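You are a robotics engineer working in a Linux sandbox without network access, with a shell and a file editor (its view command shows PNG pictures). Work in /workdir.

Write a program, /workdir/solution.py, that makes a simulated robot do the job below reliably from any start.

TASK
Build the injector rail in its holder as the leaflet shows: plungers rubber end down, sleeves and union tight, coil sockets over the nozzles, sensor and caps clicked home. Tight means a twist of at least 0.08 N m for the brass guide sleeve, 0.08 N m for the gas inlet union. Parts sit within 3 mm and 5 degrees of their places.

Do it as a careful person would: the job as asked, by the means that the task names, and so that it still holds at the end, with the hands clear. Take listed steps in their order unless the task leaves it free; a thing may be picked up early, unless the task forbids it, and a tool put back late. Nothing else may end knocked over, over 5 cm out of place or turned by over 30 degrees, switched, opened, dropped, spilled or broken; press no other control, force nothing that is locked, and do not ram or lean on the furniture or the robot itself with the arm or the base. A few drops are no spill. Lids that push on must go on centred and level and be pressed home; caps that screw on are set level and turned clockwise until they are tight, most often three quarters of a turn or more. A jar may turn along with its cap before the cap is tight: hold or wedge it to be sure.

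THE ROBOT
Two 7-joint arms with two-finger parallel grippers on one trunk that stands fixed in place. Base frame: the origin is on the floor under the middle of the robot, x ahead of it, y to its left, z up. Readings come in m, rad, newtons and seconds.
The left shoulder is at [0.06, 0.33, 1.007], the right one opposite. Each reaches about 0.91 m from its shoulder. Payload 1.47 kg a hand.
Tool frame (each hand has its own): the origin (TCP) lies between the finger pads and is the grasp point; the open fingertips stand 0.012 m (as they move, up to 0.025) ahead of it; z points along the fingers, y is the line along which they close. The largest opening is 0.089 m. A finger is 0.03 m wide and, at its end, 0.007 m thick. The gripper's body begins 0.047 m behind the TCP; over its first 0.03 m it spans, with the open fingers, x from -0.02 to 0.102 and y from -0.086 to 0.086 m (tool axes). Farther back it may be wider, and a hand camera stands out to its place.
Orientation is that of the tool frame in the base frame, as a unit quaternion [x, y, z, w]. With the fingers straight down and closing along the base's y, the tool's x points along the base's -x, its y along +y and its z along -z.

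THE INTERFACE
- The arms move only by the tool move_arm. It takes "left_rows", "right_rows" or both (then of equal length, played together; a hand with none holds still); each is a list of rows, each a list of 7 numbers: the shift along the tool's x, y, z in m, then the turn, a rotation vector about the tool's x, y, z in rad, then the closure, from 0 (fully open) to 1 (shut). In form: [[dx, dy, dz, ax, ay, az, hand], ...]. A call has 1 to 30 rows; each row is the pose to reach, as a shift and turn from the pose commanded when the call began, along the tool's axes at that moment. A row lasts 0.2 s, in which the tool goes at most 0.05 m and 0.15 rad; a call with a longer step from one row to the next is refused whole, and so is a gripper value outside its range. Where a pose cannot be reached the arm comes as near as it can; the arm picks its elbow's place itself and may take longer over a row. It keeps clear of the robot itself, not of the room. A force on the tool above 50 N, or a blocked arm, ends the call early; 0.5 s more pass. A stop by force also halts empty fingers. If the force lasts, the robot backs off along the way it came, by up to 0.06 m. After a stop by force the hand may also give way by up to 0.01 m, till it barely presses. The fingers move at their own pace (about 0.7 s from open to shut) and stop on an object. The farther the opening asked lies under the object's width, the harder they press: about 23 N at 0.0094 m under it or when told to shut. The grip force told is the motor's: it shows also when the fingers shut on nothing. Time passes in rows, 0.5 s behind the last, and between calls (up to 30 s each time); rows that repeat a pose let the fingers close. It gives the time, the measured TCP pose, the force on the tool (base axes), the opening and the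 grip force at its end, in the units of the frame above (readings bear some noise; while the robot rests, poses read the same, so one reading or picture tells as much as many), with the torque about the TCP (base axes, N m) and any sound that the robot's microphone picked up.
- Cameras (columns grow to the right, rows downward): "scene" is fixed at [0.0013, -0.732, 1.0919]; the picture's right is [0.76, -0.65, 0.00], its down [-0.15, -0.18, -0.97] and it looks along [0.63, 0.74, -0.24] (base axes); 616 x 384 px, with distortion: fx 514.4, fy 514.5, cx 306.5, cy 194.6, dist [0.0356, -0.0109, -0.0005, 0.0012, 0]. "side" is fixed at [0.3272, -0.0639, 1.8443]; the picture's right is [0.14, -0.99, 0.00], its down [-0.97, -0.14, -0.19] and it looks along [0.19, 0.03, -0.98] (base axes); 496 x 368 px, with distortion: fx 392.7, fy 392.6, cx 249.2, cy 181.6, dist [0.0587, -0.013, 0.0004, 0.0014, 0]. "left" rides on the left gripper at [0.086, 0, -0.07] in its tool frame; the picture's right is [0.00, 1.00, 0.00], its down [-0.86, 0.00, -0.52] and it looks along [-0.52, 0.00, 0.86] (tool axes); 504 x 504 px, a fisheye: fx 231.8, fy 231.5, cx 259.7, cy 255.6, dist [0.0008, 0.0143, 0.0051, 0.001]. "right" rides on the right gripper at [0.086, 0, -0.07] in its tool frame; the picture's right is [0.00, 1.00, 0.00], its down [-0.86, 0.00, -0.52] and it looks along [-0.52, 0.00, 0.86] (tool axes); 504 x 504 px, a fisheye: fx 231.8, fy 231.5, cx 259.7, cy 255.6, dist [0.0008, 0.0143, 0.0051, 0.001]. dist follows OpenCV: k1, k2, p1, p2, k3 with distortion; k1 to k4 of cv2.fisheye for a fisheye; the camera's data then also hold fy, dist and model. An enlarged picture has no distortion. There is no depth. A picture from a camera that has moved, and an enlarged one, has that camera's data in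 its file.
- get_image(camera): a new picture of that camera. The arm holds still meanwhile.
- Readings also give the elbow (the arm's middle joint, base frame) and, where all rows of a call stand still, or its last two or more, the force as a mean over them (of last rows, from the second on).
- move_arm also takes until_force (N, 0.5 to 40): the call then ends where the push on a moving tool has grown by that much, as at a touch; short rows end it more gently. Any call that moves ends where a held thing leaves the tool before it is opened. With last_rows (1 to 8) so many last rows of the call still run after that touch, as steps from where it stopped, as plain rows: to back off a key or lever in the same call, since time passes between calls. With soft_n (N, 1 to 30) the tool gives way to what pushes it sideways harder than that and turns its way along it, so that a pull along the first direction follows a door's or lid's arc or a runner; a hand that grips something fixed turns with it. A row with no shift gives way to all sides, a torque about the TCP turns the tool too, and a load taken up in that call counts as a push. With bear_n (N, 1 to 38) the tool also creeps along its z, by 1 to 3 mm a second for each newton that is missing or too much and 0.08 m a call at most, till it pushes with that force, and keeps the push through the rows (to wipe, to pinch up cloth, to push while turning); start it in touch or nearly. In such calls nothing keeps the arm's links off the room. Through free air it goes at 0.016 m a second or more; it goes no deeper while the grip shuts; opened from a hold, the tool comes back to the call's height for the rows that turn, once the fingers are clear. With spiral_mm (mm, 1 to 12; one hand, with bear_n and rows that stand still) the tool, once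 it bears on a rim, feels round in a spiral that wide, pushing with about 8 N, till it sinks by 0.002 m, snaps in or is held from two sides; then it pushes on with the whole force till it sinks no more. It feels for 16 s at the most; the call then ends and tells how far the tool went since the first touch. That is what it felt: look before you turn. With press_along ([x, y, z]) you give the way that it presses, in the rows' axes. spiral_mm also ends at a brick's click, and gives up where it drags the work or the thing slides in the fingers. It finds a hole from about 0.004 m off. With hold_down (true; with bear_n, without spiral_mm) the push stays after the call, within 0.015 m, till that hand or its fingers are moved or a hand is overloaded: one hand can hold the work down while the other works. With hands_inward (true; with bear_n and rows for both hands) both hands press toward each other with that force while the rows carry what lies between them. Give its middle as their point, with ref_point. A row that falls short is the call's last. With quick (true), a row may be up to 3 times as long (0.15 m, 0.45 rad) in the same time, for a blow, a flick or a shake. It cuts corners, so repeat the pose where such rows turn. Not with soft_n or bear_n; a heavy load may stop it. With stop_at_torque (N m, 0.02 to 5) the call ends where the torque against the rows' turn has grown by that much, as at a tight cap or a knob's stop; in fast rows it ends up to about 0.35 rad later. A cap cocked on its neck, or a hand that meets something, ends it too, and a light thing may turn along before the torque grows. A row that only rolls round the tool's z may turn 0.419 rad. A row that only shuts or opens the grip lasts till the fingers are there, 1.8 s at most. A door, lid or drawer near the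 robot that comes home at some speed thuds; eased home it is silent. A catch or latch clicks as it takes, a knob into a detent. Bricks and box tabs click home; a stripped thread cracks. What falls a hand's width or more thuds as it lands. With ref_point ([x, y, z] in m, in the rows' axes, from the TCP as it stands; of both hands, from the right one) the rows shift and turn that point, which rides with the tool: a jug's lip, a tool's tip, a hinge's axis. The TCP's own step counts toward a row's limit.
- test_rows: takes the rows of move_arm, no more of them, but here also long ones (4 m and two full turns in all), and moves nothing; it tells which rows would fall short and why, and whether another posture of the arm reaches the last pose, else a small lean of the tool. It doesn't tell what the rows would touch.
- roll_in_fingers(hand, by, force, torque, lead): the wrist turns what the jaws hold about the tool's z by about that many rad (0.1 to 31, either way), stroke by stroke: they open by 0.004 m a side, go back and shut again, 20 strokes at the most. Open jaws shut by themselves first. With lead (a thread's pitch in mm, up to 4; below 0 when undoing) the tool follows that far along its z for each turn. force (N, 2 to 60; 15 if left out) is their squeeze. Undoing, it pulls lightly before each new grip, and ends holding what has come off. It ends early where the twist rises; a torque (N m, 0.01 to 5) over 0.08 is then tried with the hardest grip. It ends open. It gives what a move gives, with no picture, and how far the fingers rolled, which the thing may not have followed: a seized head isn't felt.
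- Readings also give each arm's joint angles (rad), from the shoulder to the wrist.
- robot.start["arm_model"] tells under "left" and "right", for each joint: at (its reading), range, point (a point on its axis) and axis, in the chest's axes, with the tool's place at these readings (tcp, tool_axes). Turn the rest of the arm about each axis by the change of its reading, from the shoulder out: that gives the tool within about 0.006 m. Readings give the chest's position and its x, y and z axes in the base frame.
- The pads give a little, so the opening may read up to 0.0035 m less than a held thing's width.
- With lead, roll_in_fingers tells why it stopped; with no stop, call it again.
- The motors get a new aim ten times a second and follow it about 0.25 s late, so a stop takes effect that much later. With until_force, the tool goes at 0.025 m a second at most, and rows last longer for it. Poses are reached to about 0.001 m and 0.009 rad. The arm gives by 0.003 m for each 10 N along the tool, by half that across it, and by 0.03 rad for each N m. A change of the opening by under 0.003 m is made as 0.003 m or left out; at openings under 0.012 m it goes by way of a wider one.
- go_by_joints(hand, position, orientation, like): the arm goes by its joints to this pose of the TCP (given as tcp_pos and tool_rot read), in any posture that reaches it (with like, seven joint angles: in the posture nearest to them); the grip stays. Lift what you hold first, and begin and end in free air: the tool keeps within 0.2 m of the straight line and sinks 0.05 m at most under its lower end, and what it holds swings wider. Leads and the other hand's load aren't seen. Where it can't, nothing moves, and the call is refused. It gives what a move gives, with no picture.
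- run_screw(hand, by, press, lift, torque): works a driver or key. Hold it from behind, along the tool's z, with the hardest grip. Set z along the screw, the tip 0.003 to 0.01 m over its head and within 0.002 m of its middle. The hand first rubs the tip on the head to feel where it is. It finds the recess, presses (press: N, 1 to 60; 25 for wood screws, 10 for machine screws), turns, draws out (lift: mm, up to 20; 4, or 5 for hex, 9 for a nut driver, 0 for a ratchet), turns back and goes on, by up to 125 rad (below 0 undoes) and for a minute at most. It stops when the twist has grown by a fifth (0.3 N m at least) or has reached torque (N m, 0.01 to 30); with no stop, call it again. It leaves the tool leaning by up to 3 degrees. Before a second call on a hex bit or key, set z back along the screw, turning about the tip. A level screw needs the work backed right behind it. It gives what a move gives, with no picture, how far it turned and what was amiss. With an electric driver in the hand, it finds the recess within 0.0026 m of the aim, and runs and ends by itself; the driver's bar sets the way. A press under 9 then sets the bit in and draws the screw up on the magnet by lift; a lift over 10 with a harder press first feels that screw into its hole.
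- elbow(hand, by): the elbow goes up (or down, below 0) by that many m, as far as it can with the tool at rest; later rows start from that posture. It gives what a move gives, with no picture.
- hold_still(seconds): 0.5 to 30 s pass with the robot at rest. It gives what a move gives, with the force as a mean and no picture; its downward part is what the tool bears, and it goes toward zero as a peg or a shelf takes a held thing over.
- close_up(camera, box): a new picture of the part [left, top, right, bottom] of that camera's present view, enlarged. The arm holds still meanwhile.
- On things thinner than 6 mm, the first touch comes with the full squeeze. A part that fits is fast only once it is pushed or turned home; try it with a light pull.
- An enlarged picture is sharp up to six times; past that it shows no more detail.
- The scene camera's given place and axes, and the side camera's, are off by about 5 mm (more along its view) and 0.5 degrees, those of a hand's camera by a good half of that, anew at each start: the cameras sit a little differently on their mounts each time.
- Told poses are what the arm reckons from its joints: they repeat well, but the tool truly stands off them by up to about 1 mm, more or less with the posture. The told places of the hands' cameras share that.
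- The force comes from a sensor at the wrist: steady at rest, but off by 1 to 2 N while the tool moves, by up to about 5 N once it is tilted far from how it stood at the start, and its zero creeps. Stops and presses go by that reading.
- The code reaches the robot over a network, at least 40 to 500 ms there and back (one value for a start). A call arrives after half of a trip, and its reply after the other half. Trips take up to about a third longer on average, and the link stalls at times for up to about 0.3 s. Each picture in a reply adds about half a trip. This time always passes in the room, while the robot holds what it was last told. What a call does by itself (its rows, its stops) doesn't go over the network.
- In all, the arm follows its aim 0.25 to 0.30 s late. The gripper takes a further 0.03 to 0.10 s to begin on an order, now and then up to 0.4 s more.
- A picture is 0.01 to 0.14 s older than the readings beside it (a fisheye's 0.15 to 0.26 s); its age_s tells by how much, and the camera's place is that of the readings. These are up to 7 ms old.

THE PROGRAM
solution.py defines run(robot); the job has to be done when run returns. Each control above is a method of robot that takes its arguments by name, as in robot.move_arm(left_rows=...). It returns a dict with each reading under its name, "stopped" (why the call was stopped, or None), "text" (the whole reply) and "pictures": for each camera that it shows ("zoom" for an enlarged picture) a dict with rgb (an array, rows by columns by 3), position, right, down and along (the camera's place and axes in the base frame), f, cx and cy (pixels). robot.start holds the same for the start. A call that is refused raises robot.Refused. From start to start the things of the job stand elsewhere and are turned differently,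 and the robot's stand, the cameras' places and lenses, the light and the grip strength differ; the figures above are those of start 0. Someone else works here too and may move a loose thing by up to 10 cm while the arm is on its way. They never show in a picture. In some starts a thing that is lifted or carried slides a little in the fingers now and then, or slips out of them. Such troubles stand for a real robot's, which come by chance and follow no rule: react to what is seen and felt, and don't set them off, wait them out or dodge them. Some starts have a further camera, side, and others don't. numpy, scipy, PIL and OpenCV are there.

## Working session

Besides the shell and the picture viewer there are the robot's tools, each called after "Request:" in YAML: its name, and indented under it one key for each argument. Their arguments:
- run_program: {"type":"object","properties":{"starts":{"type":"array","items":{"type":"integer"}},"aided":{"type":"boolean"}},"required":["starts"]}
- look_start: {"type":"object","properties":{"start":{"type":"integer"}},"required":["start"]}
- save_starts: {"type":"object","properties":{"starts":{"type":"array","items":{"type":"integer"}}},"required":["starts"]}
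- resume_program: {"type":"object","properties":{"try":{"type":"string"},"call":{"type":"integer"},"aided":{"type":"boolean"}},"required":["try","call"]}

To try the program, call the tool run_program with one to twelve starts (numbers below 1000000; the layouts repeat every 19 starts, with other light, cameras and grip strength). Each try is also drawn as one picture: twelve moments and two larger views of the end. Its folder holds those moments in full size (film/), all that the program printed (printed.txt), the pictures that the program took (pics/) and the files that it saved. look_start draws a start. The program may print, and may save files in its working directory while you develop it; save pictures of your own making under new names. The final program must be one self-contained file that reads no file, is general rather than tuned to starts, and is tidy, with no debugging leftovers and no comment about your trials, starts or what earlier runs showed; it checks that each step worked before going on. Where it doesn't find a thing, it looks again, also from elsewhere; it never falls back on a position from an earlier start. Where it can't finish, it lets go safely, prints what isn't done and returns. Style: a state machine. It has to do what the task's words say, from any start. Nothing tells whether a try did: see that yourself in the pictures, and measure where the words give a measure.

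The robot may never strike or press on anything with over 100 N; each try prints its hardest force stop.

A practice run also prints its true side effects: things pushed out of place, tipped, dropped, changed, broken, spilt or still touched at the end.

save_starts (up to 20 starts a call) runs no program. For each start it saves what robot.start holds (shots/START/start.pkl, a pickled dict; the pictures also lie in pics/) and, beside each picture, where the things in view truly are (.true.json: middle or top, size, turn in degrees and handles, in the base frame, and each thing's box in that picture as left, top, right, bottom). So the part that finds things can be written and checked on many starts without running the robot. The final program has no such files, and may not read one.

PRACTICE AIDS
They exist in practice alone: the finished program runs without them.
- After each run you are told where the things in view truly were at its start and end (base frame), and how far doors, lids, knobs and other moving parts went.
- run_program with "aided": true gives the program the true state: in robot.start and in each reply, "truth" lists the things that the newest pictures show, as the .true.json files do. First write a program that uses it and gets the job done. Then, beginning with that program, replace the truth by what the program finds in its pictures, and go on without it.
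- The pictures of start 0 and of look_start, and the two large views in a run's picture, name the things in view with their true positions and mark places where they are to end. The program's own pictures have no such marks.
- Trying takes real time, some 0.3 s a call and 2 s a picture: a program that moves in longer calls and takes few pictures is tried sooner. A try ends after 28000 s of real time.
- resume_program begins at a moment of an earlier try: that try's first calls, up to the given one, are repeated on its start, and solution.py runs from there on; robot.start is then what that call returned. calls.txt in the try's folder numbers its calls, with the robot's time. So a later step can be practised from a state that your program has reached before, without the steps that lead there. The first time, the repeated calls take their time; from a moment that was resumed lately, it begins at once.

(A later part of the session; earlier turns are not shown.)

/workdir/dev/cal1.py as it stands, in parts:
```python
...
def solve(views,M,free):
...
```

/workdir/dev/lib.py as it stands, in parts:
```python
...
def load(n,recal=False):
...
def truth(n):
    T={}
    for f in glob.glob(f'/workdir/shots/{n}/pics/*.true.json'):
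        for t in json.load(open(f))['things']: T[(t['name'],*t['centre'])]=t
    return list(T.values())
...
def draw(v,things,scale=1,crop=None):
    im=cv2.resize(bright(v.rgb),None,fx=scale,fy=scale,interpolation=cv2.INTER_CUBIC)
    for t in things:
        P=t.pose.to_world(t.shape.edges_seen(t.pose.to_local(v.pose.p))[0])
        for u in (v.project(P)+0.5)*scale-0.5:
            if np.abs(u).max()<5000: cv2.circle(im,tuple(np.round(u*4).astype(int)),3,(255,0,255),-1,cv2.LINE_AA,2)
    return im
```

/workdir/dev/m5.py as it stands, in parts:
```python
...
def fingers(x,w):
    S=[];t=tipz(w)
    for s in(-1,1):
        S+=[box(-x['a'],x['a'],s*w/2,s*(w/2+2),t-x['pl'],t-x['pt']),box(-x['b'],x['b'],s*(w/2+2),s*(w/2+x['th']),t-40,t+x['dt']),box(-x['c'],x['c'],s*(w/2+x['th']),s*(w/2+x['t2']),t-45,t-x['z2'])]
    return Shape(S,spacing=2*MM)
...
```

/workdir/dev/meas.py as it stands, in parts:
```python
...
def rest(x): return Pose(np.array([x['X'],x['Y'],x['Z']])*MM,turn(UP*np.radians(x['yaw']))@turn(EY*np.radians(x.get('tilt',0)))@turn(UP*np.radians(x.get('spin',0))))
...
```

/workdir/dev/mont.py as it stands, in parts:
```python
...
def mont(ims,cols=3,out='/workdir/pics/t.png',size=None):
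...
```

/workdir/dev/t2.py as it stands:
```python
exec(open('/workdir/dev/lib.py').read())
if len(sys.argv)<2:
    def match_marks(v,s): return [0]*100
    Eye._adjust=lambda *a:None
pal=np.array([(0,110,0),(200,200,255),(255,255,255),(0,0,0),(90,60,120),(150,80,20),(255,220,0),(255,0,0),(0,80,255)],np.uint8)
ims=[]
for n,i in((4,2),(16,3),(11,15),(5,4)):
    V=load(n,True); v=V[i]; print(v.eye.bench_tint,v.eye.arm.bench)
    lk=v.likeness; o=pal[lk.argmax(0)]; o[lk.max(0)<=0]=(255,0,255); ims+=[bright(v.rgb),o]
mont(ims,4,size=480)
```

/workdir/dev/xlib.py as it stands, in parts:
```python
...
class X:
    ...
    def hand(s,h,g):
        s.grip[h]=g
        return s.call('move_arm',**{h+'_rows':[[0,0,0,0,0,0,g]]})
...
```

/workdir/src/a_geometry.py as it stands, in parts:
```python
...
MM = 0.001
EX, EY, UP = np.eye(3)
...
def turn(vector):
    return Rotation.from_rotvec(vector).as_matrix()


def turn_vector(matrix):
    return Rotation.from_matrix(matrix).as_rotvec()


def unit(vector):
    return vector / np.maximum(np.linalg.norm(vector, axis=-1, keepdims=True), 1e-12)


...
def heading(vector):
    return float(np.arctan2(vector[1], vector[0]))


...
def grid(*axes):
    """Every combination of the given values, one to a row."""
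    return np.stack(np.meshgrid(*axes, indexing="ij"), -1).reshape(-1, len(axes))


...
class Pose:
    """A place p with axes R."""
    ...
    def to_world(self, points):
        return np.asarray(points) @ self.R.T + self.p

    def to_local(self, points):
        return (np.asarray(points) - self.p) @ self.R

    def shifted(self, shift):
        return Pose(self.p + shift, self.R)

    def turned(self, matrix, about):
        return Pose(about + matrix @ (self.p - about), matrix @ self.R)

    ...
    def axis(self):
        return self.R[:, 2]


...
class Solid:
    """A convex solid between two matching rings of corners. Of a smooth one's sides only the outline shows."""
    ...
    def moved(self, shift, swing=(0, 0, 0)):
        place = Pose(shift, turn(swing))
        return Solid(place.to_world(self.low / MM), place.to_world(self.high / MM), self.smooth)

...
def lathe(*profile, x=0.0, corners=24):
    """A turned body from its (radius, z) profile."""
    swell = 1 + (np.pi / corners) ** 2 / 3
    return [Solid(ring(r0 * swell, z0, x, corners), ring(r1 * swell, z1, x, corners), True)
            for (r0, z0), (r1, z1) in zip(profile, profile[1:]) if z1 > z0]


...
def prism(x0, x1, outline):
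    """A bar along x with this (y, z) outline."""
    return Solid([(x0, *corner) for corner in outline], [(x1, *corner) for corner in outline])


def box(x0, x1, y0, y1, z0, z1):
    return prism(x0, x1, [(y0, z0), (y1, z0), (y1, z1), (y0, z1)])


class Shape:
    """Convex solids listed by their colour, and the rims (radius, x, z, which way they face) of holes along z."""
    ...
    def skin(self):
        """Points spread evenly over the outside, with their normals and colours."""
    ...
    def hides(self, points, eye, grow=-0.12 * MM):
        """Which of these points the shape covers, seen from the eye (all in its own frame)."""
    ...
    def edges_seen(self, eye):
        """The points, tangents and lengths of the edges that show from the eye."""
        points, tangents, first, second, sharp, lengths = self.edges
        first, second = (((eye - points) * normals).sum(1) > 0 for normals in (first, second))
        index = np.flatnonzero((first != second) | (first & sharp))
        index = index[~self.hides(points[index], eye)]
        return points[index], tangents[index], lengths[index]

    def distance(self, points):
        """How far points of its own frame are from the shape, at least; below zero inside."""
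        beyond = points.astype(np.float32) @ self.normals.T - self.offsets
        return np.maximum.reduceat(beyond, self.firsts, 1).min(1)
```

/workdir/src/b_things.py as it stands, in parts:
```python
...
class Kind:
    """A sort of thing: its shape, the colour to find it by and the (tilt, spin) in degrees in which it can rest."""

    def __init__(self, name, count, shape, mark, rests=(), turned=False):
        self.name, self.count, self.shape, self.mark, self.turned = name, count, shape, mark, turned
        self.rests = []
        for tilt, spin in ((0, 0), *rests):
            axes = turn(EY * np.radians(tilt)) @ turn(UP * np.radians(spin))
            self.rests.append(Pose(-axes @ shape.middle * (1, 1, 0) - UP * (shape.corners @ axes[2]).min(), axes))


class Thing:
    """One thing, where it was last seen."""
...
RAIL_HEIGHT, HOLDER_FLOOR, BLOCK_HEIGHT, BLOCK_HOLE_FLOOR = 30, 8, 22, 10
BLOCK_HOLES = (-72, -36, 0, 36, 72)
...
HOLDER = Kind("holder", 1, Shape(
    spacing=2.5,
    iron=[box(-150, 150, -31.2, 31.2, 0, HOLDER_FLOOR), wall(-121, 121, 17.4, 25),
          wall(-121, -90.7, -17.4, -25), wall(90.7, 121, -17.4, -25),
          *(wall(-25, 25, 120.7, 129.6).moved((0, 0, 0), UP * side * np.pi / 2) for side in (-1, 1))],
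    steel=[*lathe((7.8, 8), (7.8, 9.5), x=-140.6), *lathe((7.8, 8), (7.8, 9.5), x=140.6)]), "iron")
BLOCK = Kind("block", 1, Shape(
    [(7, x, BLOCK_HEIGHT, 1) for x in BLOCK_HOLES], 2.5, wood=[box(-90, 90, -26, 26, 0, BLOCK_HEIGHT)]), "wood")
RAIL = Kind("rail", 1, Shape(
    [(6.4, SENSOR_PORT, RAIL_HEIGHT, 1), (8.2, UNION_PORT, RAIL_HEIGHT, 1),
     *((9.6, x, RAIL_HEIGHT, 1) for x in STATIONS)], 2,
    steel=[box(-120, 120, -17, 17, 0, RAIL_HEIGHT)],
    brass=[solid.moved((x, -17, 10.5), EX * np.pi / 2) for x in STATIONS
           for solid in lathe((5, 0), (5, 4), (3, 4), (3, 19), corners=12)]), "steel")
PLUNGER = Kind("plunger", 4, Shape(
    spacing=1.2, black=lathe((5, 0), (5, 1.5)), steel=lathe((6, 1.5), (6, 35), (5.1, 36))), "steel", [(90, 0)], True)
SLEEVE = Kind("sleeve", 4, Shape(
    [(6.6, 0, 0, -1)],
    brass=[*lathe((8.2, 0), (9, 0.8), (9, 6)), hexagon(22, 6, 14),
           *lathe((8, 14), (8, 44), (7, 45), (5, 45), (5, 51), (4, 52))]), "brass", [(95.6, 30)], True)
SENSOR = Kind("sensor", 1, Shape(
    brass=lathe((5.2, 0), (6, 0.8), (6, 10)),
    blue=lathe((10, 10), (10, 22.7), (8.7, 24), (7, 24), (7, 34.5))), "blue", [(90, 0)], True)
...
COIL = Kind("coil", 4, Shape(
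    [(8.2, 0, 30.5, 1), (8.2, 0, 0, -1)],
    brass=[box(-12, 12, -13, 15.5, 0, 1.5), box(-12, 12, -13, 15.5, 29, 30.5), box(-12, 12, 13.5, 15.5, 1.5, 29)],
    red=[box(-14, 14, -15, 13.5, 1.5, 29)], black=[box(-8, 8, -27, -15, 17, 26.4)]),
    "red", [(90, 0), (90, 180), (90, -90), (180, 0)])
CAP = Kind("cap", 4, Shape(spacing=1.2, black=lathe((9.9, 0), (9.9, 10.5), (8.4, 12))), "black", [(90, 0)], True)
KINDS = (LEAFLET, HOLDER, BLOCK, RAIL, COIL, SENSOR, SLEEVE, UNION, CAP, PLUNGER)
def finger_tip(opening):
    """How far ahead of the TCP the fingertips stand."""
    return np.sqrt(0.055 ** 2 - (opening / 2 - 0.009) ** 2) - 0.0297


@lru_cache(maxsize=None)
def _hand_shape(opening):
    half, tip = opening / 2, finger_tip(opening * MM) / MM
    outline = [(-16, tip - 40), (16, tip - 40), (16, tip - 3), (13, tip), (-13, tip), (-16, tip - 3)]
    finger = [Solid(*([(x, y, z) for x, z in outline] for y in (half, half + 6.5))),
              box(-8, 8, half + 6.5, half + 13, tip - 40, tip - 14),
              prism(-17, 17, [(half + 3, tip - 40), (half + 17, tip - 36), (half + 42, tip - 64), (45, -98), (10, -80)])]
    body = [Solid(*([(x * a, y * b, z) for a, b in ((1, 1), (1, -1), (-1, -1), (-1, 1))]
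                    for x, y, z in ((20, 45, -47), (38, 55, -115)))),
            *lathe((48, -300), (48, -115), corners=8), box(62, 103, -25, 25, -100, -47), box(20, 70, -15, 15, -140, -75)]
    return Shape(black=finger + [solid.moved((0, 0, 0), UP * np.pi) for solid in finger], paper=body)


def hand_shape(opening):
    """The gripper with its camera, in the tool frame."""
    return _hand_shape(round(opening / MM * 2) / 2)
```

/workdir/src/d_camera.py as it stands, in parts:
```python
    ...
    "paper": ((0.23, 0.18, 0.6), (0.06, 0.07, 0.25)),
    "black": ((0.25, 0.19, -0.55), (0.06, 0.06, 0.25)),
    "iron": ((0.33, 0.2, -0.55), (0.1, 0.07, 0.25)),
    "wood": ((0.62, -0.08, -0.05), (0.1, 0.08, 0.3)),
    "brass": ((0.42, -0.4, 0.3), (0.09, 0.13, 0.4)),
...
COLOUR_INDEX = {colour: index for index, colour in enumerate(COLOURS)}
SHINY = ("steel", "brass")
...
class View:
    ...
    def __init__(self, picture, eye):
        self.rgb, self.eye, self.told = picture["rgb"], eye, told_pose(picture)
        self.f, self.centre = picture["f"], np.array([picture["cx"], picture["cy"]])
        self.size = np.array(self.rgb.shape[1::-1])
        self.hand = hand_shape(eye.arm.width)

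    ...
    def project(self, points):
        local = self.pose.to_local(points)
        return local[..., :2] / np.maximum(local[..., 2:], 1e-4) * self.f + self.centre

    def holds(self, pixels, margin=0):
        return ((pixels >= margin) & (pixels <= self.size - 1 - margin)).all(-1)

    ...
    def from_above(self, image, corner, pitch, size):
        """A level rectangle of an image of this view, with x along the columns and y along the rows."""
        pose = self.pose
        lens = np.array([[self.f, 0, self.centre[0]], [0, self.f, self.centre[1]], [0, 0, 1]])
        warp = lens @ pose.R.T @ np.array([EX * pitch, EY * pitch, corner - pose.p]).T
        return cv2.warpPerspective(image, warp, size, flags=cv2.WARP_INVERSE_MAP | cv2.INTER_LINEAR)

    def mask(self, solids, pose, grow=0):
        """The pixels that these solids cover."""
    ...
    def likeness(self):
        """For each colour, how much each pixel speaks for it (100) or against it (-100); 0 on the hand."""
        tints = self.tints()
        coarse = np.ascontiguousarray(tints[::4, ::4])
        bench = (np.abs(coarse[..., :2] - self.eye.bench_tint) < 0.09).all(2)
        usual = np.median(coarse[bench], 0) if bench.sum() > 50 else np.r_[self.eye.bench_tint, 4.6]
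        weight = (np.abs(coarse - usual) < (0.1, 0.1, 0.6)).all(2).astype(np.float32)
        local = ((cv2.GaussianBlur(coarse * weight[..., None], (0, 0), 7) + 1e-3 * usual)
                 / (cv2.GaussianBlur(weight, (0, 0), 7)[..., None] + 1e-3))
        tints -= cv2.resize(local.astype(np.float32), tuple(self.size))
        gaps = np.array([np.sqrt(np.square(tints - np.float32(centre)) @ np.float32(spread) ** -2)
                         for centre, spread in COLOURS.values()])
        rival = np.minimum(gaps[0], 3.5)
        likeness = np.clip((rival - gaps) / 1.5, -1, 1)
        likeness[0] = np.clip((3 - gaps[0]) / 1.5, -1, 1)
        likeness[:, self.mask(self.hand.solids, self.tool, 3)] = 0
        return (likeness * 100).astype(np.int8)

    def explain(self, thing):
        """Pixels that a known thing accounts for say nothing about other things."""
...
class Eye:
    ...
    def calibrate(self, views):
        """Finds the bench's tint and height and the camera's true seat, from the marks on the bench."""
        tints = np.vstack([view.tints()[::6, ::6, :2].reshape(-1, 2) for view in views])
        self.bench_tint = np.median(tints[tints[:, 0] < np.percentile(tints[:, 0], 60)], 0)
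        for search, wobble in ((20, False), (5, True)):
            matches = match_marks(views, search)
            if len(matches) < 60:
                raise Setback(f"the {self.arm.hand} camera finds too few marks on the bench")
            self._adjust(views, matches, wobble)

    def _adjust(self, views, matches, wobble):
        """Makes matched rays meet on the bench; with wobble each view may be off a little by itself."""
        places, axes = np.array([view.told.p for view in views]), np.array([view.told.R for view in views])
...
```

View /workdir/pics/t.png

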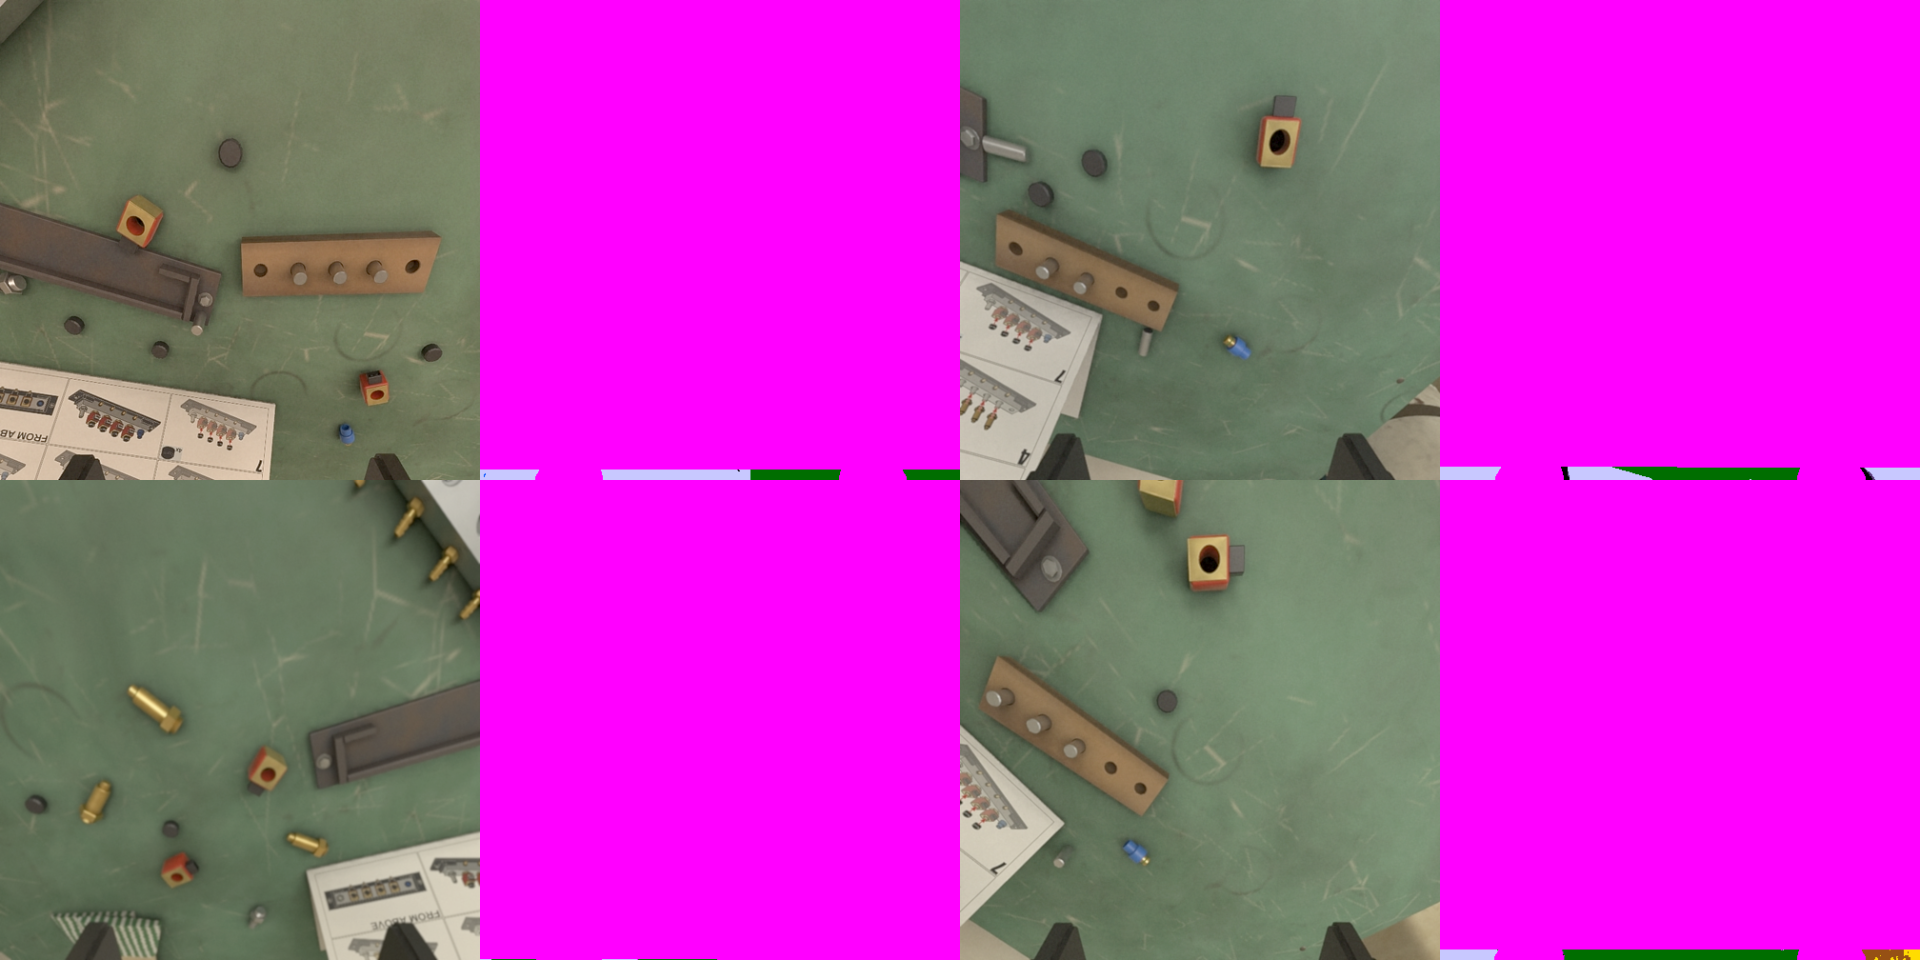

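```bash
cd /workdir && python3 - <<'EOF'
s=open('src/b_things.py').read()
s=s[:s.index('@lru_cache(maxsize=None)')]+'''@lru_cache(maxsize=None)
def _hand_shapes(opening):
    half, tip = opening / 2, finger_tip(opening * MM) / MM
    pad = [(-16, tip - 40), (16, tip - 40), (16, tip - 3), (13, tip), (-13, tip), (-16, tip - 3)]
    links = [(half + 3, tip - 40), (half + 17, tip - 36), (half + 42, tip - 64), (45, -98), (10, -80)]
    finger = [Solid(*([(x, y, z) for x, z in pad] for y in (half, half + 6.5))),
              box(-8, 8, half + 6.5, half + 13, tip - 40, tip - 14), prism(-17, 17, links)]
    palm = Solid(*([(x * a, y * b, z) for a, b in ((1, 1), (1, -1), (-1, -1), (-1, 1))]
                   for x, y, z in ((20, 45, -47), (38, 55, -115))))
    front = finger + [solid.moved((0, 0, 0), UP * np.pi) for solid in finger] + [palm]
    rear = [*lathe((48, -300), (48, -115), corners=8), box(62, 103, -25, 25, -100, -47), box(20, 70, -15, 15, -140, -75)]
    return Shape(black=front), Shape(black=front + rear)


def finger_shape(opening):
    """What the hand camera sees of its gripper, in the tool frame."""
    return _hand_shapes(round(opening / MM * 2) / 2)[0]


def hand_shape(opening):
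    """The whole gripper with its camera, in the tool frame."""
    return _hand_shapes(round(opening / MM * 2) / 2)[1]
'''
open('src/b_things.py','w').write(s)
s=open('src/d_camera.py').read()
s=s.replace('self.hand = hand_shape(eye.arm.width)','self.fingers = finger_shape(eye.arm.width)').replace('self.mask(self.hand.solids','self.mask(self.fingers.solids')
open('src/d_camera.py','w').write(s)
EOF
cat > src/e_vision.py <<'EOF'


# ---------------------------------------------------------------- measuring things by their edges

def edge_marks(view, thing, reach, covers):
    """For each edge point in sight: the offsets and strengths of the picture's edges across it, its weight,
    how its offset grows with a shift and turn of the thing, and the size of a pixel there."""
    camera = view.pose
    points, tangents, lengths = thing.shape.edges_seen(thing.pose.to_local(camera.p))
    points, tangents = thing.pose.to_world(points), tangents @ thing.pose.R.T
    keep = view.holds(view.project(points), 4)
    for shape, pose in [(view.fingers, view.tool), *((cover.shape, cover.pose) for cover in covers)]:
        keep[keep] = ~shape.hides(pose.to_local(points[keep]), pose.to_local(camera.p),
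                                  0.5 * MM if shape is view.fingers else -0.2 * MM)
    if keep.sum() < 8:
        return None
    points, tangents, lengths = points[keep], tangents[keep], lengths[keep]
    pixels, sight = view.project(points), unit(points - camera.p)
    across = np.cross(sight, tangents)
    weights = lengths * np.linalg.norm(across, axis=1)
    across = unit(across)
    along = unit(view.project(points + 1e-4 * tangents) - pixels)
    normal = np.c_[-along[:, 1], along[:, 0]]
    gain = ((view.project(points + 1e-4 * across) - pixels) * normal).sum(1) / 1e-4
    gain = np.where(np.abs(gain) < 1, 1, gain)

    step = max(0.5, np.median(np.abs(gain)) * 0.1 * MM)
    steps = np.arange(-(count := int(reach * np.median(np.abs(gain)) / step) + 8), count + 1) * step
    lines = pixels[:, None] + steps[:, None] * normal[:, None]
    profile = sum(np.sqrt(cv2.remap(view.rgb, (lines + side * along[:, None]).astype(np.float32), None,
                                    cv2.INTER_LINEAR, borderMode=cv2.BORDER_REPLICATE) + np.float32(4))
                  for side in np.array([-2, 0, 2]) * step) / 3
    kernel = np.arange(-5, 6) * np.exp(-np.arange(-5, 6) ** 2 / 6)
    slope = np.linalg.norm(cv2.filter2D(profile, -1, kernel[None] / kernel[6:].sum()), axis=2)
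    before, here, after = slope[:, :-2], slope[:, 1:-1], slope[:, 2:]
    strength = np.where((here > before) & (here >= after), here ** 2 / (here ** 2 + 0.5), 0)
    offsets = steps[1:-1] + step * (after - before) / (2 * np.maximum(2 * here - before - after, 1e-6))
    best = np.argsort(-strength * np.exp(-(steps[1:-1] / steps[-1]) ** 2), axis=1)[:, :6]
    return (np.take_along_axis(offsets, best, 1) / gain[:, None], np.take_along_axis(strength, best, 1), weights,
            np.c_[across, np.cross(points - thing.middle, across)], 1 / np.abs(gain))


def fit_edges(thing, views, spread, axes=np.eye(3), reach=4 * MM, covers=(), expected=None):
    """Moves a thing onto its edges in the views. spread tells how far it may shift and turn, along the axes,
    from where it is expected. Gives the fitted thing and the share of its edges that the pictures show."""
    expected, thing = Thing(thing.kind, expected or thing.pose), Thing(thing.kind, thing.pose)
    freedoms = np.kron(np.eye(2), axes) * np.maximum(spread, 1e-6)
    covers = [cover for cover in covers
              if np.linalg.norm(cover.middle - thing.middle) < cover.shape.radius + thing.shape.radius + 0.06]
    share = 0.0
    for blurs in ((reach / 4, reach / 6, reach / 9), (0.5 * MM, 0.4 * MM, 0.3 * MM), (0.25 * MM,) * 4):
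        marks = [edge_marks(view, thing, reach, covers) for view in views]
        marks = [mark for mark in marks if mark is not None]
        if not marks:
            return thing, 0.0
        offsets, strength, lengths, rates, pixel = (np.concatenate(column) for column in zip(*marks))
        weights = lengths * min(1 / (2 * MM), 30 * len(marks) ** 0.5 / lengths.sum())

        def support(change, blur):
            misses = offsets - (change @ rates.T)[..., None]
            return strength * np.exp(-0.5 * misses ** 2 / (blur ** 2 + (0.5 * pixel[:, None]) ** 2))

        change = np.zeros(6)
        if reach > 2 * MM:
            loosest = np.argsort(spread[:3])[1:]
            trials = grid(*[np.linspace(-0.75, 0.75, 9) * reach] * 2) @ np.c_[axes.T[loosest], np.zeros((2, 3))]
            change = trials[np.argmax(support(trials, reach / 8).max(2) @ lengths)]
        strayed = np.linalg.solve(freedoms, np.r_[thing.middle - expected.middle,
                                                  turn_vector(thing.pose.R @ expected.pose.R.T)])
        for blur in np.repeat(blurs, 3):
            pulls = support(change, blur)
            total = pulls.sum(1)
            aims = (pulls * offsets).sum(1) / (total + 1e-9)
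            scaled = rates @ freedoms
            trust = scaled.T * weights * total / (total + 0.15) / (0.3 * MM) ** 2
            change = freedoms @ np.linalg.solve(trust @ scaled + np.eye(6), trust @ aims - strayed)
        thing.pose = thing.pose.turned(turn(change[3:]), thing.middle).shifted(change[:3])
        share = support(change, 0.4 * MM).max(1) @ lengths / lengths.sum()
        reach = 1.5 * MM
    return thing, float(share)


# ---------------------------------------------------------------- finding things by their colours

MAP_CORNER, MAP_PITCH, MAP_SIZE = np.array([0.2, -0.7, 0.0]), 2 * MM, (420, 700)
SIGHT_RANGE = 0.48


def colour_map(views, colour, height):
    """How much the views agree on a colour at this height, over the whole bench."""
    total, weight = np.zeros((2, *MAP_SIZE[::-1]), np.float32)
    x, y = np.meshgrid(*(MAP_CORNER[axis] + np.arange(MAP_SIZE[axis]) * MAP_PITCH for axis in (0, 1)), sparse=True)
    for view in views:
        camera = view.pose
        likeness = view.likeness[COLOUR_INDEX[colour]].astype(np.float32) / 100
        seen = view.from_above(np.dstack([likeness, np.ones_like(likeness)]), MAP_CORNER + UP * height, MAP_PITCH, MAP_SIZE)
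        near = (x - camera.p[0]) ** 2 + (y - camera.p[1]) ** 2 + (height - camera.p[2]) ** 2 < SIGHT_RANGE ** 2
        total += seen[..., 0] * near
        weight += seen[..., 1] * near
    return total / (weight + 0.2), weight


def map_points(rows, columns):
    return MAP_CORNER + np.c_[columns, rows, np.zeros(len(rows))] * MAP_PITCH


def colour_agreement(shape, pose, shifts, views):
    """For each shift of the pose: how much colour the shape accounts for, and how well it agrees, from -1 to 1."""
    points, normals, colours = (column[::max(1, len(shape.skin[0]) // 500)] for column in shape.skin)
    index, shiny = np.array([COLOUR_INDEX[colour] for colour in colours]), np.isin(colours, SHINY)
    points, normals = pose.to_world(points), normals @ pose.R.T
    total, weight = np.zeros((2, len(shifts)))
    for view in views:
        sight = unit(view.pose.p - points)
        facing = (sight * normals).sum(1)
        mirrors_bench = 2 * facing * normals[:, 2] < sight[:, 2]
        seen = (facing > 0) & ~(shiny & mirrors_bench)
        pixels = view.project(points[seen] + shifts[:, None])
        inside = view.holds(pixels)
        columns, rows = np.moveaxis(np.where(inside[..., None], pixels + 0.5, 0).astype(int), -1, 0)
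        total += (view.likeness[index[seen], rows, columns] * inside) @ facing[seen] / 100
        weight += inside @ facing[seen]
    return total, total / (weight + 1)


def match_colours(kind, rest, spot, views):
    """The place and heading near a spot at which a kind's colours fit best: how much, how well, and the pose."""
    stride = max(2 * MM, kind.shape.radius / 12)
    upright_and_round = kind.turned and abs(rest.axis[2]) > 0.9
    yaws, swing = np.arange(1 if upright_and_round else 18) * np.pi / 9, np.pi / 9
    best = (-np.inf, -1, None, spot, 0)
    for _ in range(3 if stride < 4 * MM else 5):
        shifts = np.c_[grid(*[np.arange(-3, 4) * stride] * 2), np.zeros(49)]
        for yaw in yaws:
            pose = Pose(spot, turn(UP * yaw)) @ rest
            total, agreement = colour_agreement(kind.shape, pose, shifts, views)
            i = np.argmax(total)
            best = max(best, (total[i], agreement[i], pose.shifted(shifts[i]), spot + shifts[i], yaw), key=lambda b: b[0])
        spot, stride, swing = best[3], stride / 2, swing / 2
        yaws = [0] if upright_and_round else best[4] + swing * np.array([-1, 0, 1])
    return best[:3]


def views_of(point, views, most):
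    """The nearest views that show a point."""
    showing = [view for view in views if view.holds(view.project(point), 8)
               and np.linalg.norm(view.pose.p - point) < SIGHT_RANGE + 0.1]
    return sorted(showing, key=lambda view: np.linalg.norm(view.pose.p - point))[:most]
EOF
cat > dev/t3.py <<'EOF'
exec(open('/workdir/dev/lib.py').read())
for n in range(int(sys.argv[1]),19,2):
    t=time.time(); V=load(n,True); print(n,[(round(e.arm.bench*1000,2),e.correction.p*1000) for e in (V[0].eye,V[-1].eye)],round(time.time()-t,1))
EOF
python3 dev/t3.py 0 > /tmp/a.txt & python3 dev/t3.py 1; wait; cat /tmp/a.txt; python3 dev/t2.py 1
```

```text
1 [(np.float64(740.88), array([-0.27, -1.71,  1.85])), (np.float64(740.0), array([-1.11, -0.6 ,  5.22]))] 6.6
3 [(np.float64(742.14), array([1.95, 1.49, 0.74])), (np.float64(740.52), array([1.99, 1.34, 2.84]))] 8.3
5 [(np.float64(739.31), array([-0.87, -2.38, -6.99])), (np.float64(740.69), array([-1.51,  1.45, -2.59]))] 6.0
7 [(np.float64(740.83), array([ 2.28,  0.84, -5.85])), (np.float64(738.53), array([-0.3 , -1.47,  4.06]))] 8.0
9 [(np.float64(741.06), array([-3.53, -1.17,  2.27])), (np.float64(739.81), array([-2.28,  1.5 , -0.36]))] 8.1
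11 [(np.float64(741.07), array([ 2.05, -2.58,  2.17])), (np.float64(739.8), array([-2.77,  0.4 ,  2.31]))] 8.9
13 [(np.float64(740.59), array([-1.63, -0.06,  0.58])), (np.float64(740.69), array([ 0.41, -1.98,  2.04]))] 8.4
15 [(np.float64(740.9), array([-0.27,  1.71, -0.09])), (np.float64(739.73), array([ 2.88,  1.01, -0.31]))] 7.6
17 [(np.float64(741.36), array([ 1.75, -0.9 , -2.83])), (np.float64(740.13), array([ 0.6 , -1.12,  1.27]))] 7.2
0 [(np.float64(741.28), array([-1.14, -1.81,  0.51])), (np.float64(740.76), array([-1.4 ,  2.26, -4.24]))] 6.7
2 [(np.float64(742.15), array([0.43, 0.73, 2.71])), (np.float64(740.4), array([-0.24, -1.54, -1.35]))] 7.1
4 [(np.float64(740.67), array([ 1.93, -3.92,  1.12])), (np.float64(739.81), array([-2.38,  0.92,  0.65]))] 6.1
6 [(np.float64(740.65), array([ 2.52,  0.11, -1.59])), (np.float64(740.28), array([-1.58,  0.12, -1.24]))] 6.4
8 [(np.float64(740.43), array([-0.01, -0.52, -3.39])), (np.float64(740.05), array([-1.67,  3.64,  2.63]))] 8.7
10 [(np.float64(741.14), array([ 2.79, -0.07, -2.11])), (np.float64(740.53), array([ 0.48, -0.27, -0.71]))] 9.6
12 [(np.float64(741.72), array([ 0.15, -2.33, -3.66])), (np.float64(740.63), array([-1.04,  3.34, -1.51]))] 8.5
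14 [(np.float64(740.74), array([ 1.54, -3.84,  1.32])), (np.float64(739.71), array([-2.26, -0.93,  0.27]))] 7.9
16 [(np.float64(741.43), array([-2.61,  2.04, -4.61])), (np.float64(739.89), array([ 0.47, -0.8 , -3.57]))] 7.9
18 [(np.float64(741.71), array([ 1.51, -0.9 , -0.82])), (np.float64(740.19), array([-2.05,  3.78, -1.06]))] 7.5
[-0.09 -0.35] 0.7406684281554202
[-0.21 -0.26] 0.7414256497120422
[-0.19 -0.31] 0.7397975429476976
[-0.2 -0.3] 0.7393143627922427
```

View /workdir/pics/t.png

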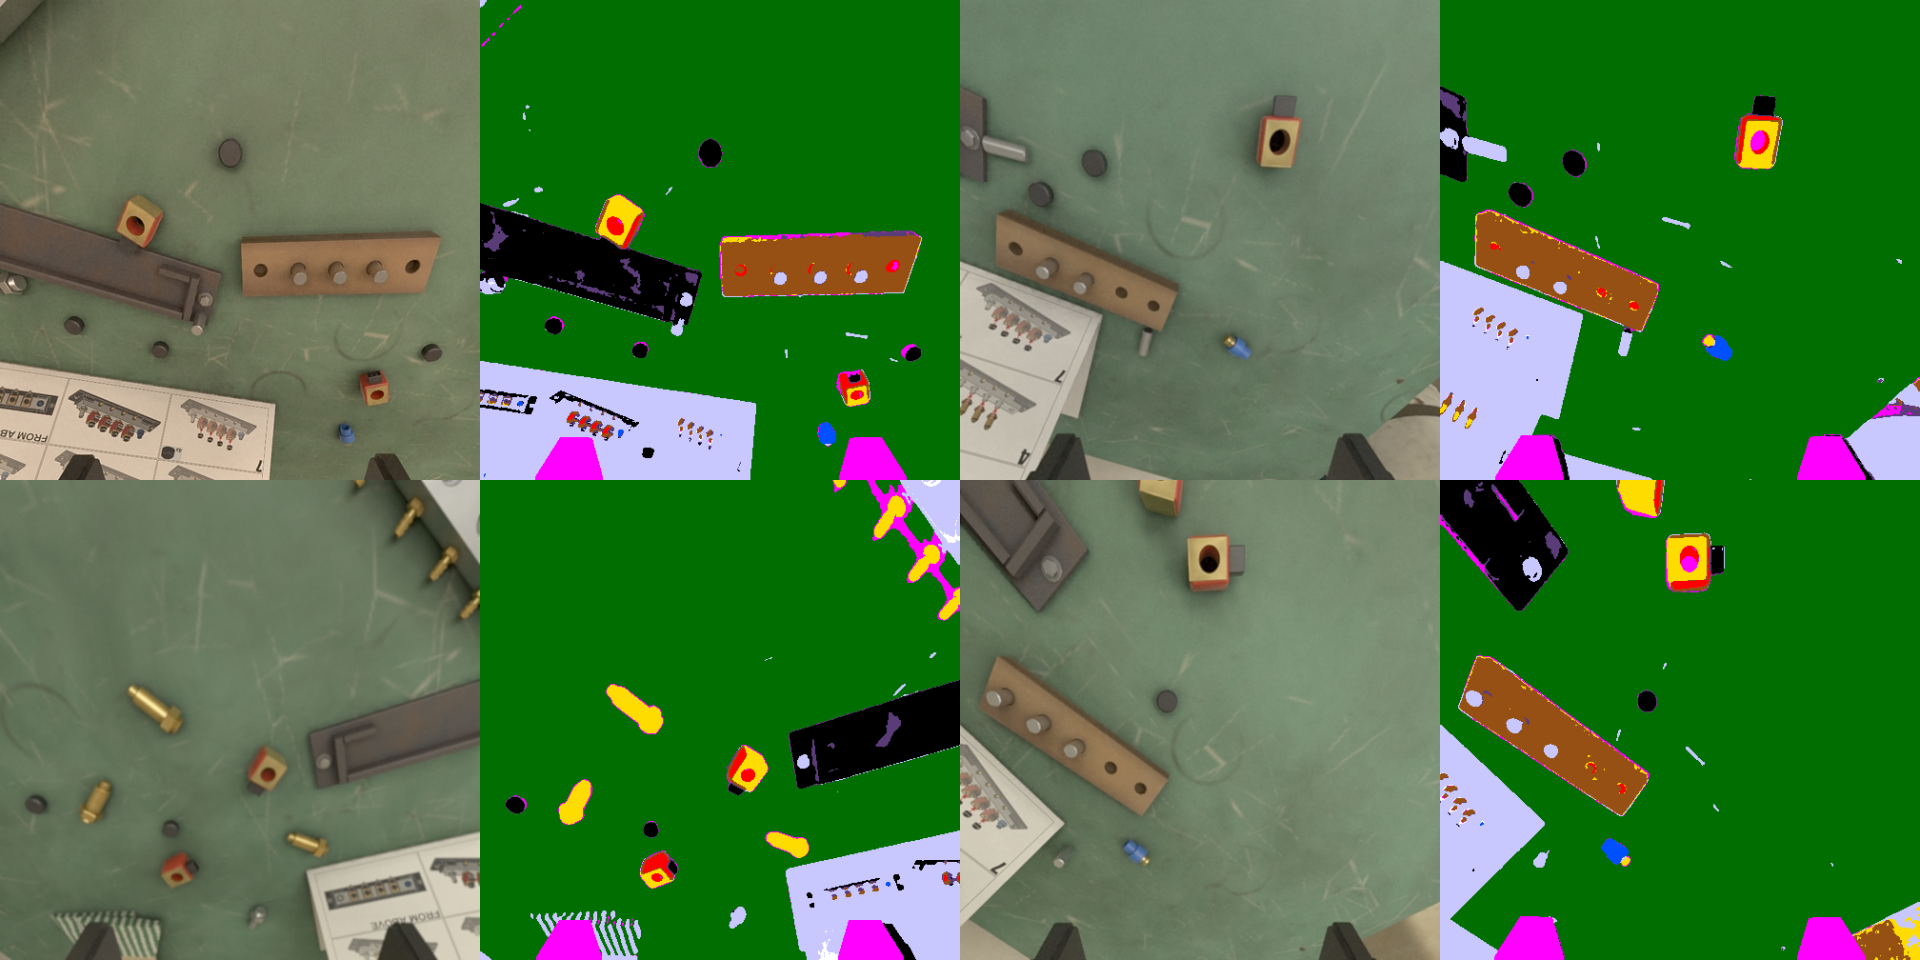

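```bash
cd /workdir && python3 - <<'EOF'
s=open('src/d_camera.py').read()
s=s.replace('''    "iron": ((0.33, 0.2, -0.55), (0.1, 0.07, 0.25)),\n''','').replace('"black": ((0.25, 0.19, -0.55), (0.06, 0.06, 0.25))','"black": ((0.26, 0.19, -0.6), (0.08, 0.07, 0.28))')
s=s.replace('''            self._adjust(views, matches, wobble)
''','''            self._adjust(views, matches, wobble)
        for view in views:
            del view.likeness
''')
open('src/d_camera.py','w').write(s)
s=open('src/b_things.py').read()
s=s.replace('iron=[','black=[').replace('x=140.6)]), "iron")','x=140.6)]), "black")')
s=s.replace('''    """A sort of thing: its shape, the colour to find it by and the (tilt, spin) in degrees in which it can rest."""

    def __init__(self, name, count, shape, mark, rests=(), turned=False):
        self.name, self.count, self.shape, self.mark, self.turned = name, count, shape, mark, turned
''','''    """A sort of thing: its shape, and each (tilt, spin) in degrees in which it can rest besides upright."""

    def __init__(self, name, count, shape, rests=(), turned=False):
        self.name, self.count, self.shape, self.turned = name, count, shape, turned
''')
import re
s=re.sub(r',\s*"(paper|black|wood|steel|brass|blue|red)"(\)|, \[)',r'\2',s)
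open('src/b_things.py','w').write(s)
s=open('src/e_vision.py').read()
s=s.replace('''def colour_map(views, colour, height):
    """How much the views agree on a colour at this height, over the whole bench."""''','''def colour_map(views, colours, height):
    """Over the whole bench: how much the views agree on these colours at this height, and how many see it."""''')
s=s.replace('view.likeness[COLOUR_INDEX[colour]].astype','view.likeness[[COLOUR_INDEX[colour] for colour in colours]].max(0).astype')
s=s[:s.index('def views_of')]+'''def views_of(points, views, most):
    """The nearest views that show one of these points."""
    showing = [view for view in views if view.holds(view.project(points), 8).any()]
    return sorted(showing, key=lambda view: np.linalg.norm(view.pose.p - points.mean(0)))[:most]
'''
open('src/e_vision.py','w').write(s)
EOF
grep -n "Kind(" -A3 src/b_things.py | tail -32; cat > src/f_scene.py <<'EOF'


# ---------------------------------------------------------------- what is where

ON_A_FLOOR = np.array([5 * MM, 5 * MM, 0.7 * MM, 0.003, 0.003, 0.2])


class Scene:
    """The bench with the things on it. Its top is at z = 0."""

    def __init__(self):
        self.things = []
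        self.bench = None
        self.clutter = np.zeros((0, 3))

    def all(self, kind):
        return [thing for thing in self.things if thing.kind is kind]

    def missing(self):
        return [kind for kind in KINDS if len(self.all(kind)) < kind.count]

    def outline_bench(self, views):
        agreement, _ = colour_map(views, ["bench"], 0.0)
        top = cv2.morphologyEx((agreement > 0.5).astype(np.uint8), cv2.MORPH_OPEN, np.ones((9, 9)))
        self.bench = cv2.fillConvexPoly(np.zeros_like(top), cv2.convexHull(cv2.findNonZero(top)), 1)

    def outline_clutter(self, views):
        """Whatever else lies on the bench, as points to keep clear of. The known things have been explained."""
        agreement, _ = colour_map(views, ["bench"], 10 * MM)
        other = (agreement < -0.2) & (cv2.erode(self.bench, np.ones((11, 11))) > 0)
        other = cv2.morphologyEx(other.astype(np.uint8), cv2.MORPH_CLOSE, np.ones((7, 7)))
        other = cv2.dilate(cv2.morphologyEx(other, cv2.MORPH_OPEN, np.ones((13, 13))), np.ones((7, 7)))
        rows, columns = np.nonzero(other[::3, ::3])
        self.clutter = map_points(3 * rows, 3 * columns) + 30 * MM * UP

    def floor(self, kind, rest, spot):
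        """The height on which a part would rest at a spot."""
        for thing in self.things if kind in SMALL_PARTS else ():
            x, y, _ = thing.pose.to_local(spot) / MM
            if thing.kind is BLOCK and abs(x) < 90 and abs(y) < 26:
                sunk = kind in (PLUNGER, SENSOR) and abs(rest.axis[2]) > 0.9
                in_hole = sunk and np.hypot(np.subtract(BLOCK_HOLES, x), y).min() < 7
                return (BLOCK_HOLE_FLOOR + 2 * (kind is SENSOR) if in_hole else BLOCK_HEIGHT) * MM
            if thing.kind is RAIL and abs(x) < 120 and abs(y) < 17:
                return thing.pose.p[2] + RAIL_HEIGHT * MM
        for thing in self.all(HOLDER) if kind in SMALL_PARTS else ():
            x, y, _ = thing.pose.to_local(spot) / MM
            if abs(x) < 150 and abs(y) < 31.2:
                return HOLDER_FLOOR * MM
        return 0.0

    def hints(self, kind, rest, views):
        """Spots at which the views show a kind's colours, at the height that they have in this rest."""
        points, normals, colours = kind.shape.skin
        top = normals @ rest.R[2] > 0.4
        points = rest.to_world(points[top])
        width = points[:, :2].std(0).mean() / MAP_PITCH
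        spots = []
        for lift in (0, 9 * MM) if kind is PLUNGER and rest is kind.rests[0] else (0,):
            agreement, _ = colour_map(views, set(colours[top]), points[:, 2].mean() + lift)
            smooth = cv2.GaussianBlur(np.maximum(agreement, 0) * self.bench, (0, 0), 0.6 * width)
            peaks = (smooth == cv2.dilate(smooth, np.ones((2 * int(width) + 3,) * 2))) & (smooth > 0.2)
            order = np.argsort(-smooth[peaks])[:3 * kind.count + 3]
            spots += list(map_points(*np.nonzero(peaks))[order])
        return spots

    def examine(self, kind, rest, spot, views):
        """The best fit of a kind in one rest near a spot, with the colour it accounts for and how sure it is."""
        near = np.c_[grid(*[(-7 * MM, 0, 7 * MM)] * 2), np.zeros(9)] + spot
        views = views_of(spot + rest.to_world(kind.shape.corners), views, 6 if kind in SMALL_PARTS else 12)
        for floor in {self.floor(kind, rest, point) for point in near}:
            _, agreement, pose = match_colours(kind, rest, spot + UP * floor, views)
            if agreement < 0.15:
                continue
            flips = (0,) if kind in SMALL_PARTS else (0, np.pi)
            for flip in flips:
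                guess = Thing(kind, pose.turned(turn(UP * flip), pose.to_world(kind.shape.middle)))
                thing, share = fit_edges(guess, views[:5], ON_A_FLOOR, reach=4 * MM + kind.shape.radius / 40,
                                         covers=self.things)
                total, agreement = colour_agreement(kind.shape, thing.pose, np.zeros((1, 3)), views)
                if abs(self.floor(kind, rest, thing.middle) - floor) < MM:
                    yield thing, total[0], agreement[0], share

    def search(self, views, kinds):
        """Adds the missing things of these kinds that the views show."""
        for thing in self.things:
            for view in views:
                view.explain(thing)
        for kind in kinds:
            finds = [find for rest in kind.rests for spot in self.hints(kind, rest, views)
                     for find in self.examine(kind, rest, spot, views)]
            finds.sort(key=lambda find: -find[2] * find[3])
            for thing, total, agreement, share in finds:
                if len(self.all(kind)) < kind.count and not self.overlaps(thing):
                    thing.score = total, agreement, share
                    self.things.append(thing)
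                    for view in views:
                        view.explain(thing)
                elif not self.overlaps(thing): self.rejects.append((kind.name,thing.middle,total,agreement,share))

    def overlaps(self, thing):
        points = thing.pose.to_world(thing.shape.cloud)
        return any(other.shape.distance(other.pose.to_local(points)).min() < -2.5 * MM
                   or np.linalg.norm(other.middle - thing.middle) < 8 * MM
                   for other in self.things if other.kind is not BLOCK
                   and np.linalg.norm(other.middle - thing.middle) < other.shape.radius + thing.shape.radius)
EOF
sed -i 's/^KINDS = .*/SMALL_PARTS = (COIL, SENSOR, SLEEVE, UNION, CAP, PLUNGER)\nKINDS = (LEAFLET, HOLDER, BLOCK, RAIL, *SMALL_PARTS)/' src/b_things.py
cat > dev/t4.py <<'EOF'
exec(open('/workdir/dev/lib.py').read())
TN={'injector rail':RAIL,'injector plunger':PLUNGER,'injector coil':COIL,'brass guide sleeve':SLEEVE,'coil retaining cap':CAP}
def run(n,verbose):
    V=load(n); t=time.time(); S=Scene(); S.rejects=[]; S.outline_bench(V); S.search(V,KINDS); S.outline_clutter(V); t=time.time()-t
    bad=[]
    for T in truth(n):
        k=TN[T['name']]; c=np.array(T['centre'])-[0,0,.74]; th=min(S.all(k),key=lambda x:np.linalg.norm(x.middle-c),default=None)
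        if th is None: bad.append((k.name,'none')); continue
        e=np.linalg.norm(th.middle-c)*1000; ey=0
        if k in(RAIL,COIL): ey=(np.degrees(heading(th.pose.R[:,0]))-T['yaw']+180)%360-180
        if k is SLEEVE: ey=(np.degrees(heading(th.pose.axis))-T['yaw']+180)%360-180
        if e>2.5 or abs(ey)>4: bad.append((k.name,c,round(e,1),round(ey)))
    print(n,'t %.0f'%t,'missing',[k.name for k in S.missing()],'bad',bad,'clutter',len(S.clutter))
    for k in KINDS:
        sc=sorted([x.score for x in S.all(k)],key=lambda s:s[1]*s[2]); rj=[r for r in S.rejects if r[0]==k.name][:1]
        if verbose: print('   ',k.name,[np.array(s) for s in sc],[(r[1],np.array(r[2:])) for r in rj])
        elif sc: print(' %s %.2f/%.2f%s'%(k.name[:3],sc[0][1],sc[0][2],'(%.2f/%.2f)'%rj[0][3:] if rj else ''),end='')
    print()
    pickle.dump(([(x.kind.name,x.pose.p,x.pose.R) for x in S.things],S.bench,S.clutter),open(f'/workdir/data/s{n}/scene.pkl','wb'))
    return V,S
if __name__=='__main__':
    ns=eval(sys.argv[1])
    for n in ns: V,S=run(n,len(ns)==1)
    if len(ns)==1: mont([draw(V[i],S.things) for i in (1,2,3,4,14,15,16,17)],4,size=480)
EOF
python3 dev/t4.py "[4]"
```

```text
39:HOLDER = Kind("holder", 1, Shape(
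40-    spacing=2.5,
41-    black=[box(-150, 150, -31.2, 31.2, 0, HOLDER_FLOOR), wall(-121, 121, 17.4, 25),
42-          wall(-121, -90.7, -17.4, -25), wall(90.7, 121, -17.4, -25),
--
45:BLOCK = Kind("block", 1, Shape(
46-    [(7, x, BLOCK_HEIGHT, 1) for x in BLOCK_HOLES], 2.5, wood=[box(-90, 90, -26, 26, 0, BLOCK_HEIGHT)]))
47:RAIL = Kind("rail", 1, Shape(
48-    [(6.4, SENSOR_PORT, RAIL_HEIGHT, 1), (8.2, UNION_PORT, RAIL_HEIGHT, 1),
49-     *((9.6, x, RAIL_HEIGHT, 1) for x in STATIONS)], 2,
50-    steel=[box(-120, 120, -17, 17, 0, RAIL_HEIGHT)],
--
53:PLUNGER = Kind("plunger", 4, Shape(
54-    spacing=1.2, black=lathe((5, 0), (5, 1.5)), steel=lathe((6, 1.5), (6, 35), (5.1, 36))), [(90, 0)], True)
55:SLEEVE = Kind("sleeve", 4, Shape(
56-    [(6.6, 0, 0, -1)],
57-    brass=[*lathe((8.2, 0), (9, 0.8), (9, 6)), hexagon(22, 6, 14),
58-           *lathe((8, 14), (8, 44), (7, 45), (5, 45), (5, 51), (4, 52))]), [(95.6, 30)], True)
59:SENSOR = Kind("sensor", 1, Shape(
60-    brass=lathe((5.2, 0), (6, 0.8), (6, 10)),
61-    blue=lathe((10, 10), (10, 22.7), (8.7, 24), (7, 24), (7, 34.5))), [(90, 0)], True)
62:UNION = Kind("union", 1, Shape(
63-    steel=[*lathe((7.2, 0), (8, 0.8), (8, 6)), hexagon(21, 6, 16),
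64-           *lathe((6, 16), (6, 22.5), (7, 22.5), (5.8, 29), (7, 29), (5.8, 35.5), (7, 35.5), (5.8, 42))]), [(97, 30)], True)
65:COIL = Kind("coil", 4, Shape(
66-    [(8.2, 0, 30.5, 1), (8.2, 0, 0, -1)],
67-    brass=[box(-12, 12, -13, 15.5, 0, 1.5), box(-12, 12, -13, 15.5, 29, 30.5), box(-12, 12, 13.5, 15.5, 1.5, 29)],
68-    red=[box(-14, 14, -15, 13.5, 1.5, 29)], black=[box(-8, 8, -27, -15, 17, 26.4)]), [(90, 0), (90, 180), (90, -90), (180, 0)])
69:CAP = Kind("cap", 4, Shape(spacing=1.2, black=lathe((9.9, 0), (9.9, 10.5), (8.4, 12))), [(90, 0)], True)
70-KINDS = (LEAFLET, HOLDER, BLOCK, RAIL, COIL, SENSOR, SLEEVE, UNION, CAP, PLUNGER)
71-
72-
4 t 30 missing [] bad [('coil', array([ 0.77, -0.35,  0.02]), np.float64(153.8), 120), ('sleeve', array([ 0.77, -0.41,  0.01]), np.float64(5.0), -179), ('sleeve', array([ 0.53, -0.24,  0.01]), np.float64(0.6), 176), ('cap', array([ 0.77, -0.05,  0.01]), np.float64(3.6), 0), ('sleeve', array([ 0.54, -0.32,  0.01]), np.float64(4.4), -180)] clutter 119
    leaflet [array([108.17,   0.75,   0.84])] [(array([ 0.4 , -0.79,  0.13]), array([82.6 ,  0.73,  0.11]))]
    holder [array([1192.62,    0.88,    0.66])] []
    block [array([1050.41,    0.8 ,    0.79])] [(array([0.61, 0.2 , 0.01]), array([1003.93,    0.77,    0.76]))]
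    rail [array([705.76,   0.95,   0.77])] [(array([0.76, 0.67, 0.02]), array([44.13,  0.46,  0.12]))]
    coil [array([195.4 ,   0.39,   0.52]), array([292.52,   0.64,   0.6 ]), array([449.64,   0.63,   0.65]), array([429.01,   0.74,   0.7 ])] [(array([ 0.76, -0.36,  0.02]), array([227.16,   0.31,   0.49]))]
    sensor [array([432.49,   0.76,   0.57])] []
    sleeve [array([412.78,   0.69,   0.38]), array([483.67,   0.86,   0.37]), array([464.31,   0.88,   0.4 ]), array([614.66,   0.95,   0.64])] [(array([0.48, 0.66, 0.03]), array([62.44,  0.28,  0.12]))]
    union [array([332.13,   0.94,   0.54])] [(array([0.74, 0.65, 0.01]), array([110.31,   0.79,   0.26]))]
    cap [array([289.76,   0.49,   0.69]), array([329.93,   0.52,   0.68]), array([373.93,   0.57,   0.73]), array([417.16,   0.65,   0.67])] []
    plunger [array([112.54,   0.78,   0.61]), array([103.72,   0.67,   0.74]), array([110.74,   0.71,   0.71]), array([88.67,  0.7 ,  0.74])] [(array([ 0.83, -0.58,  0.01]), array([95.48,  0.56,  0.57]))]
```

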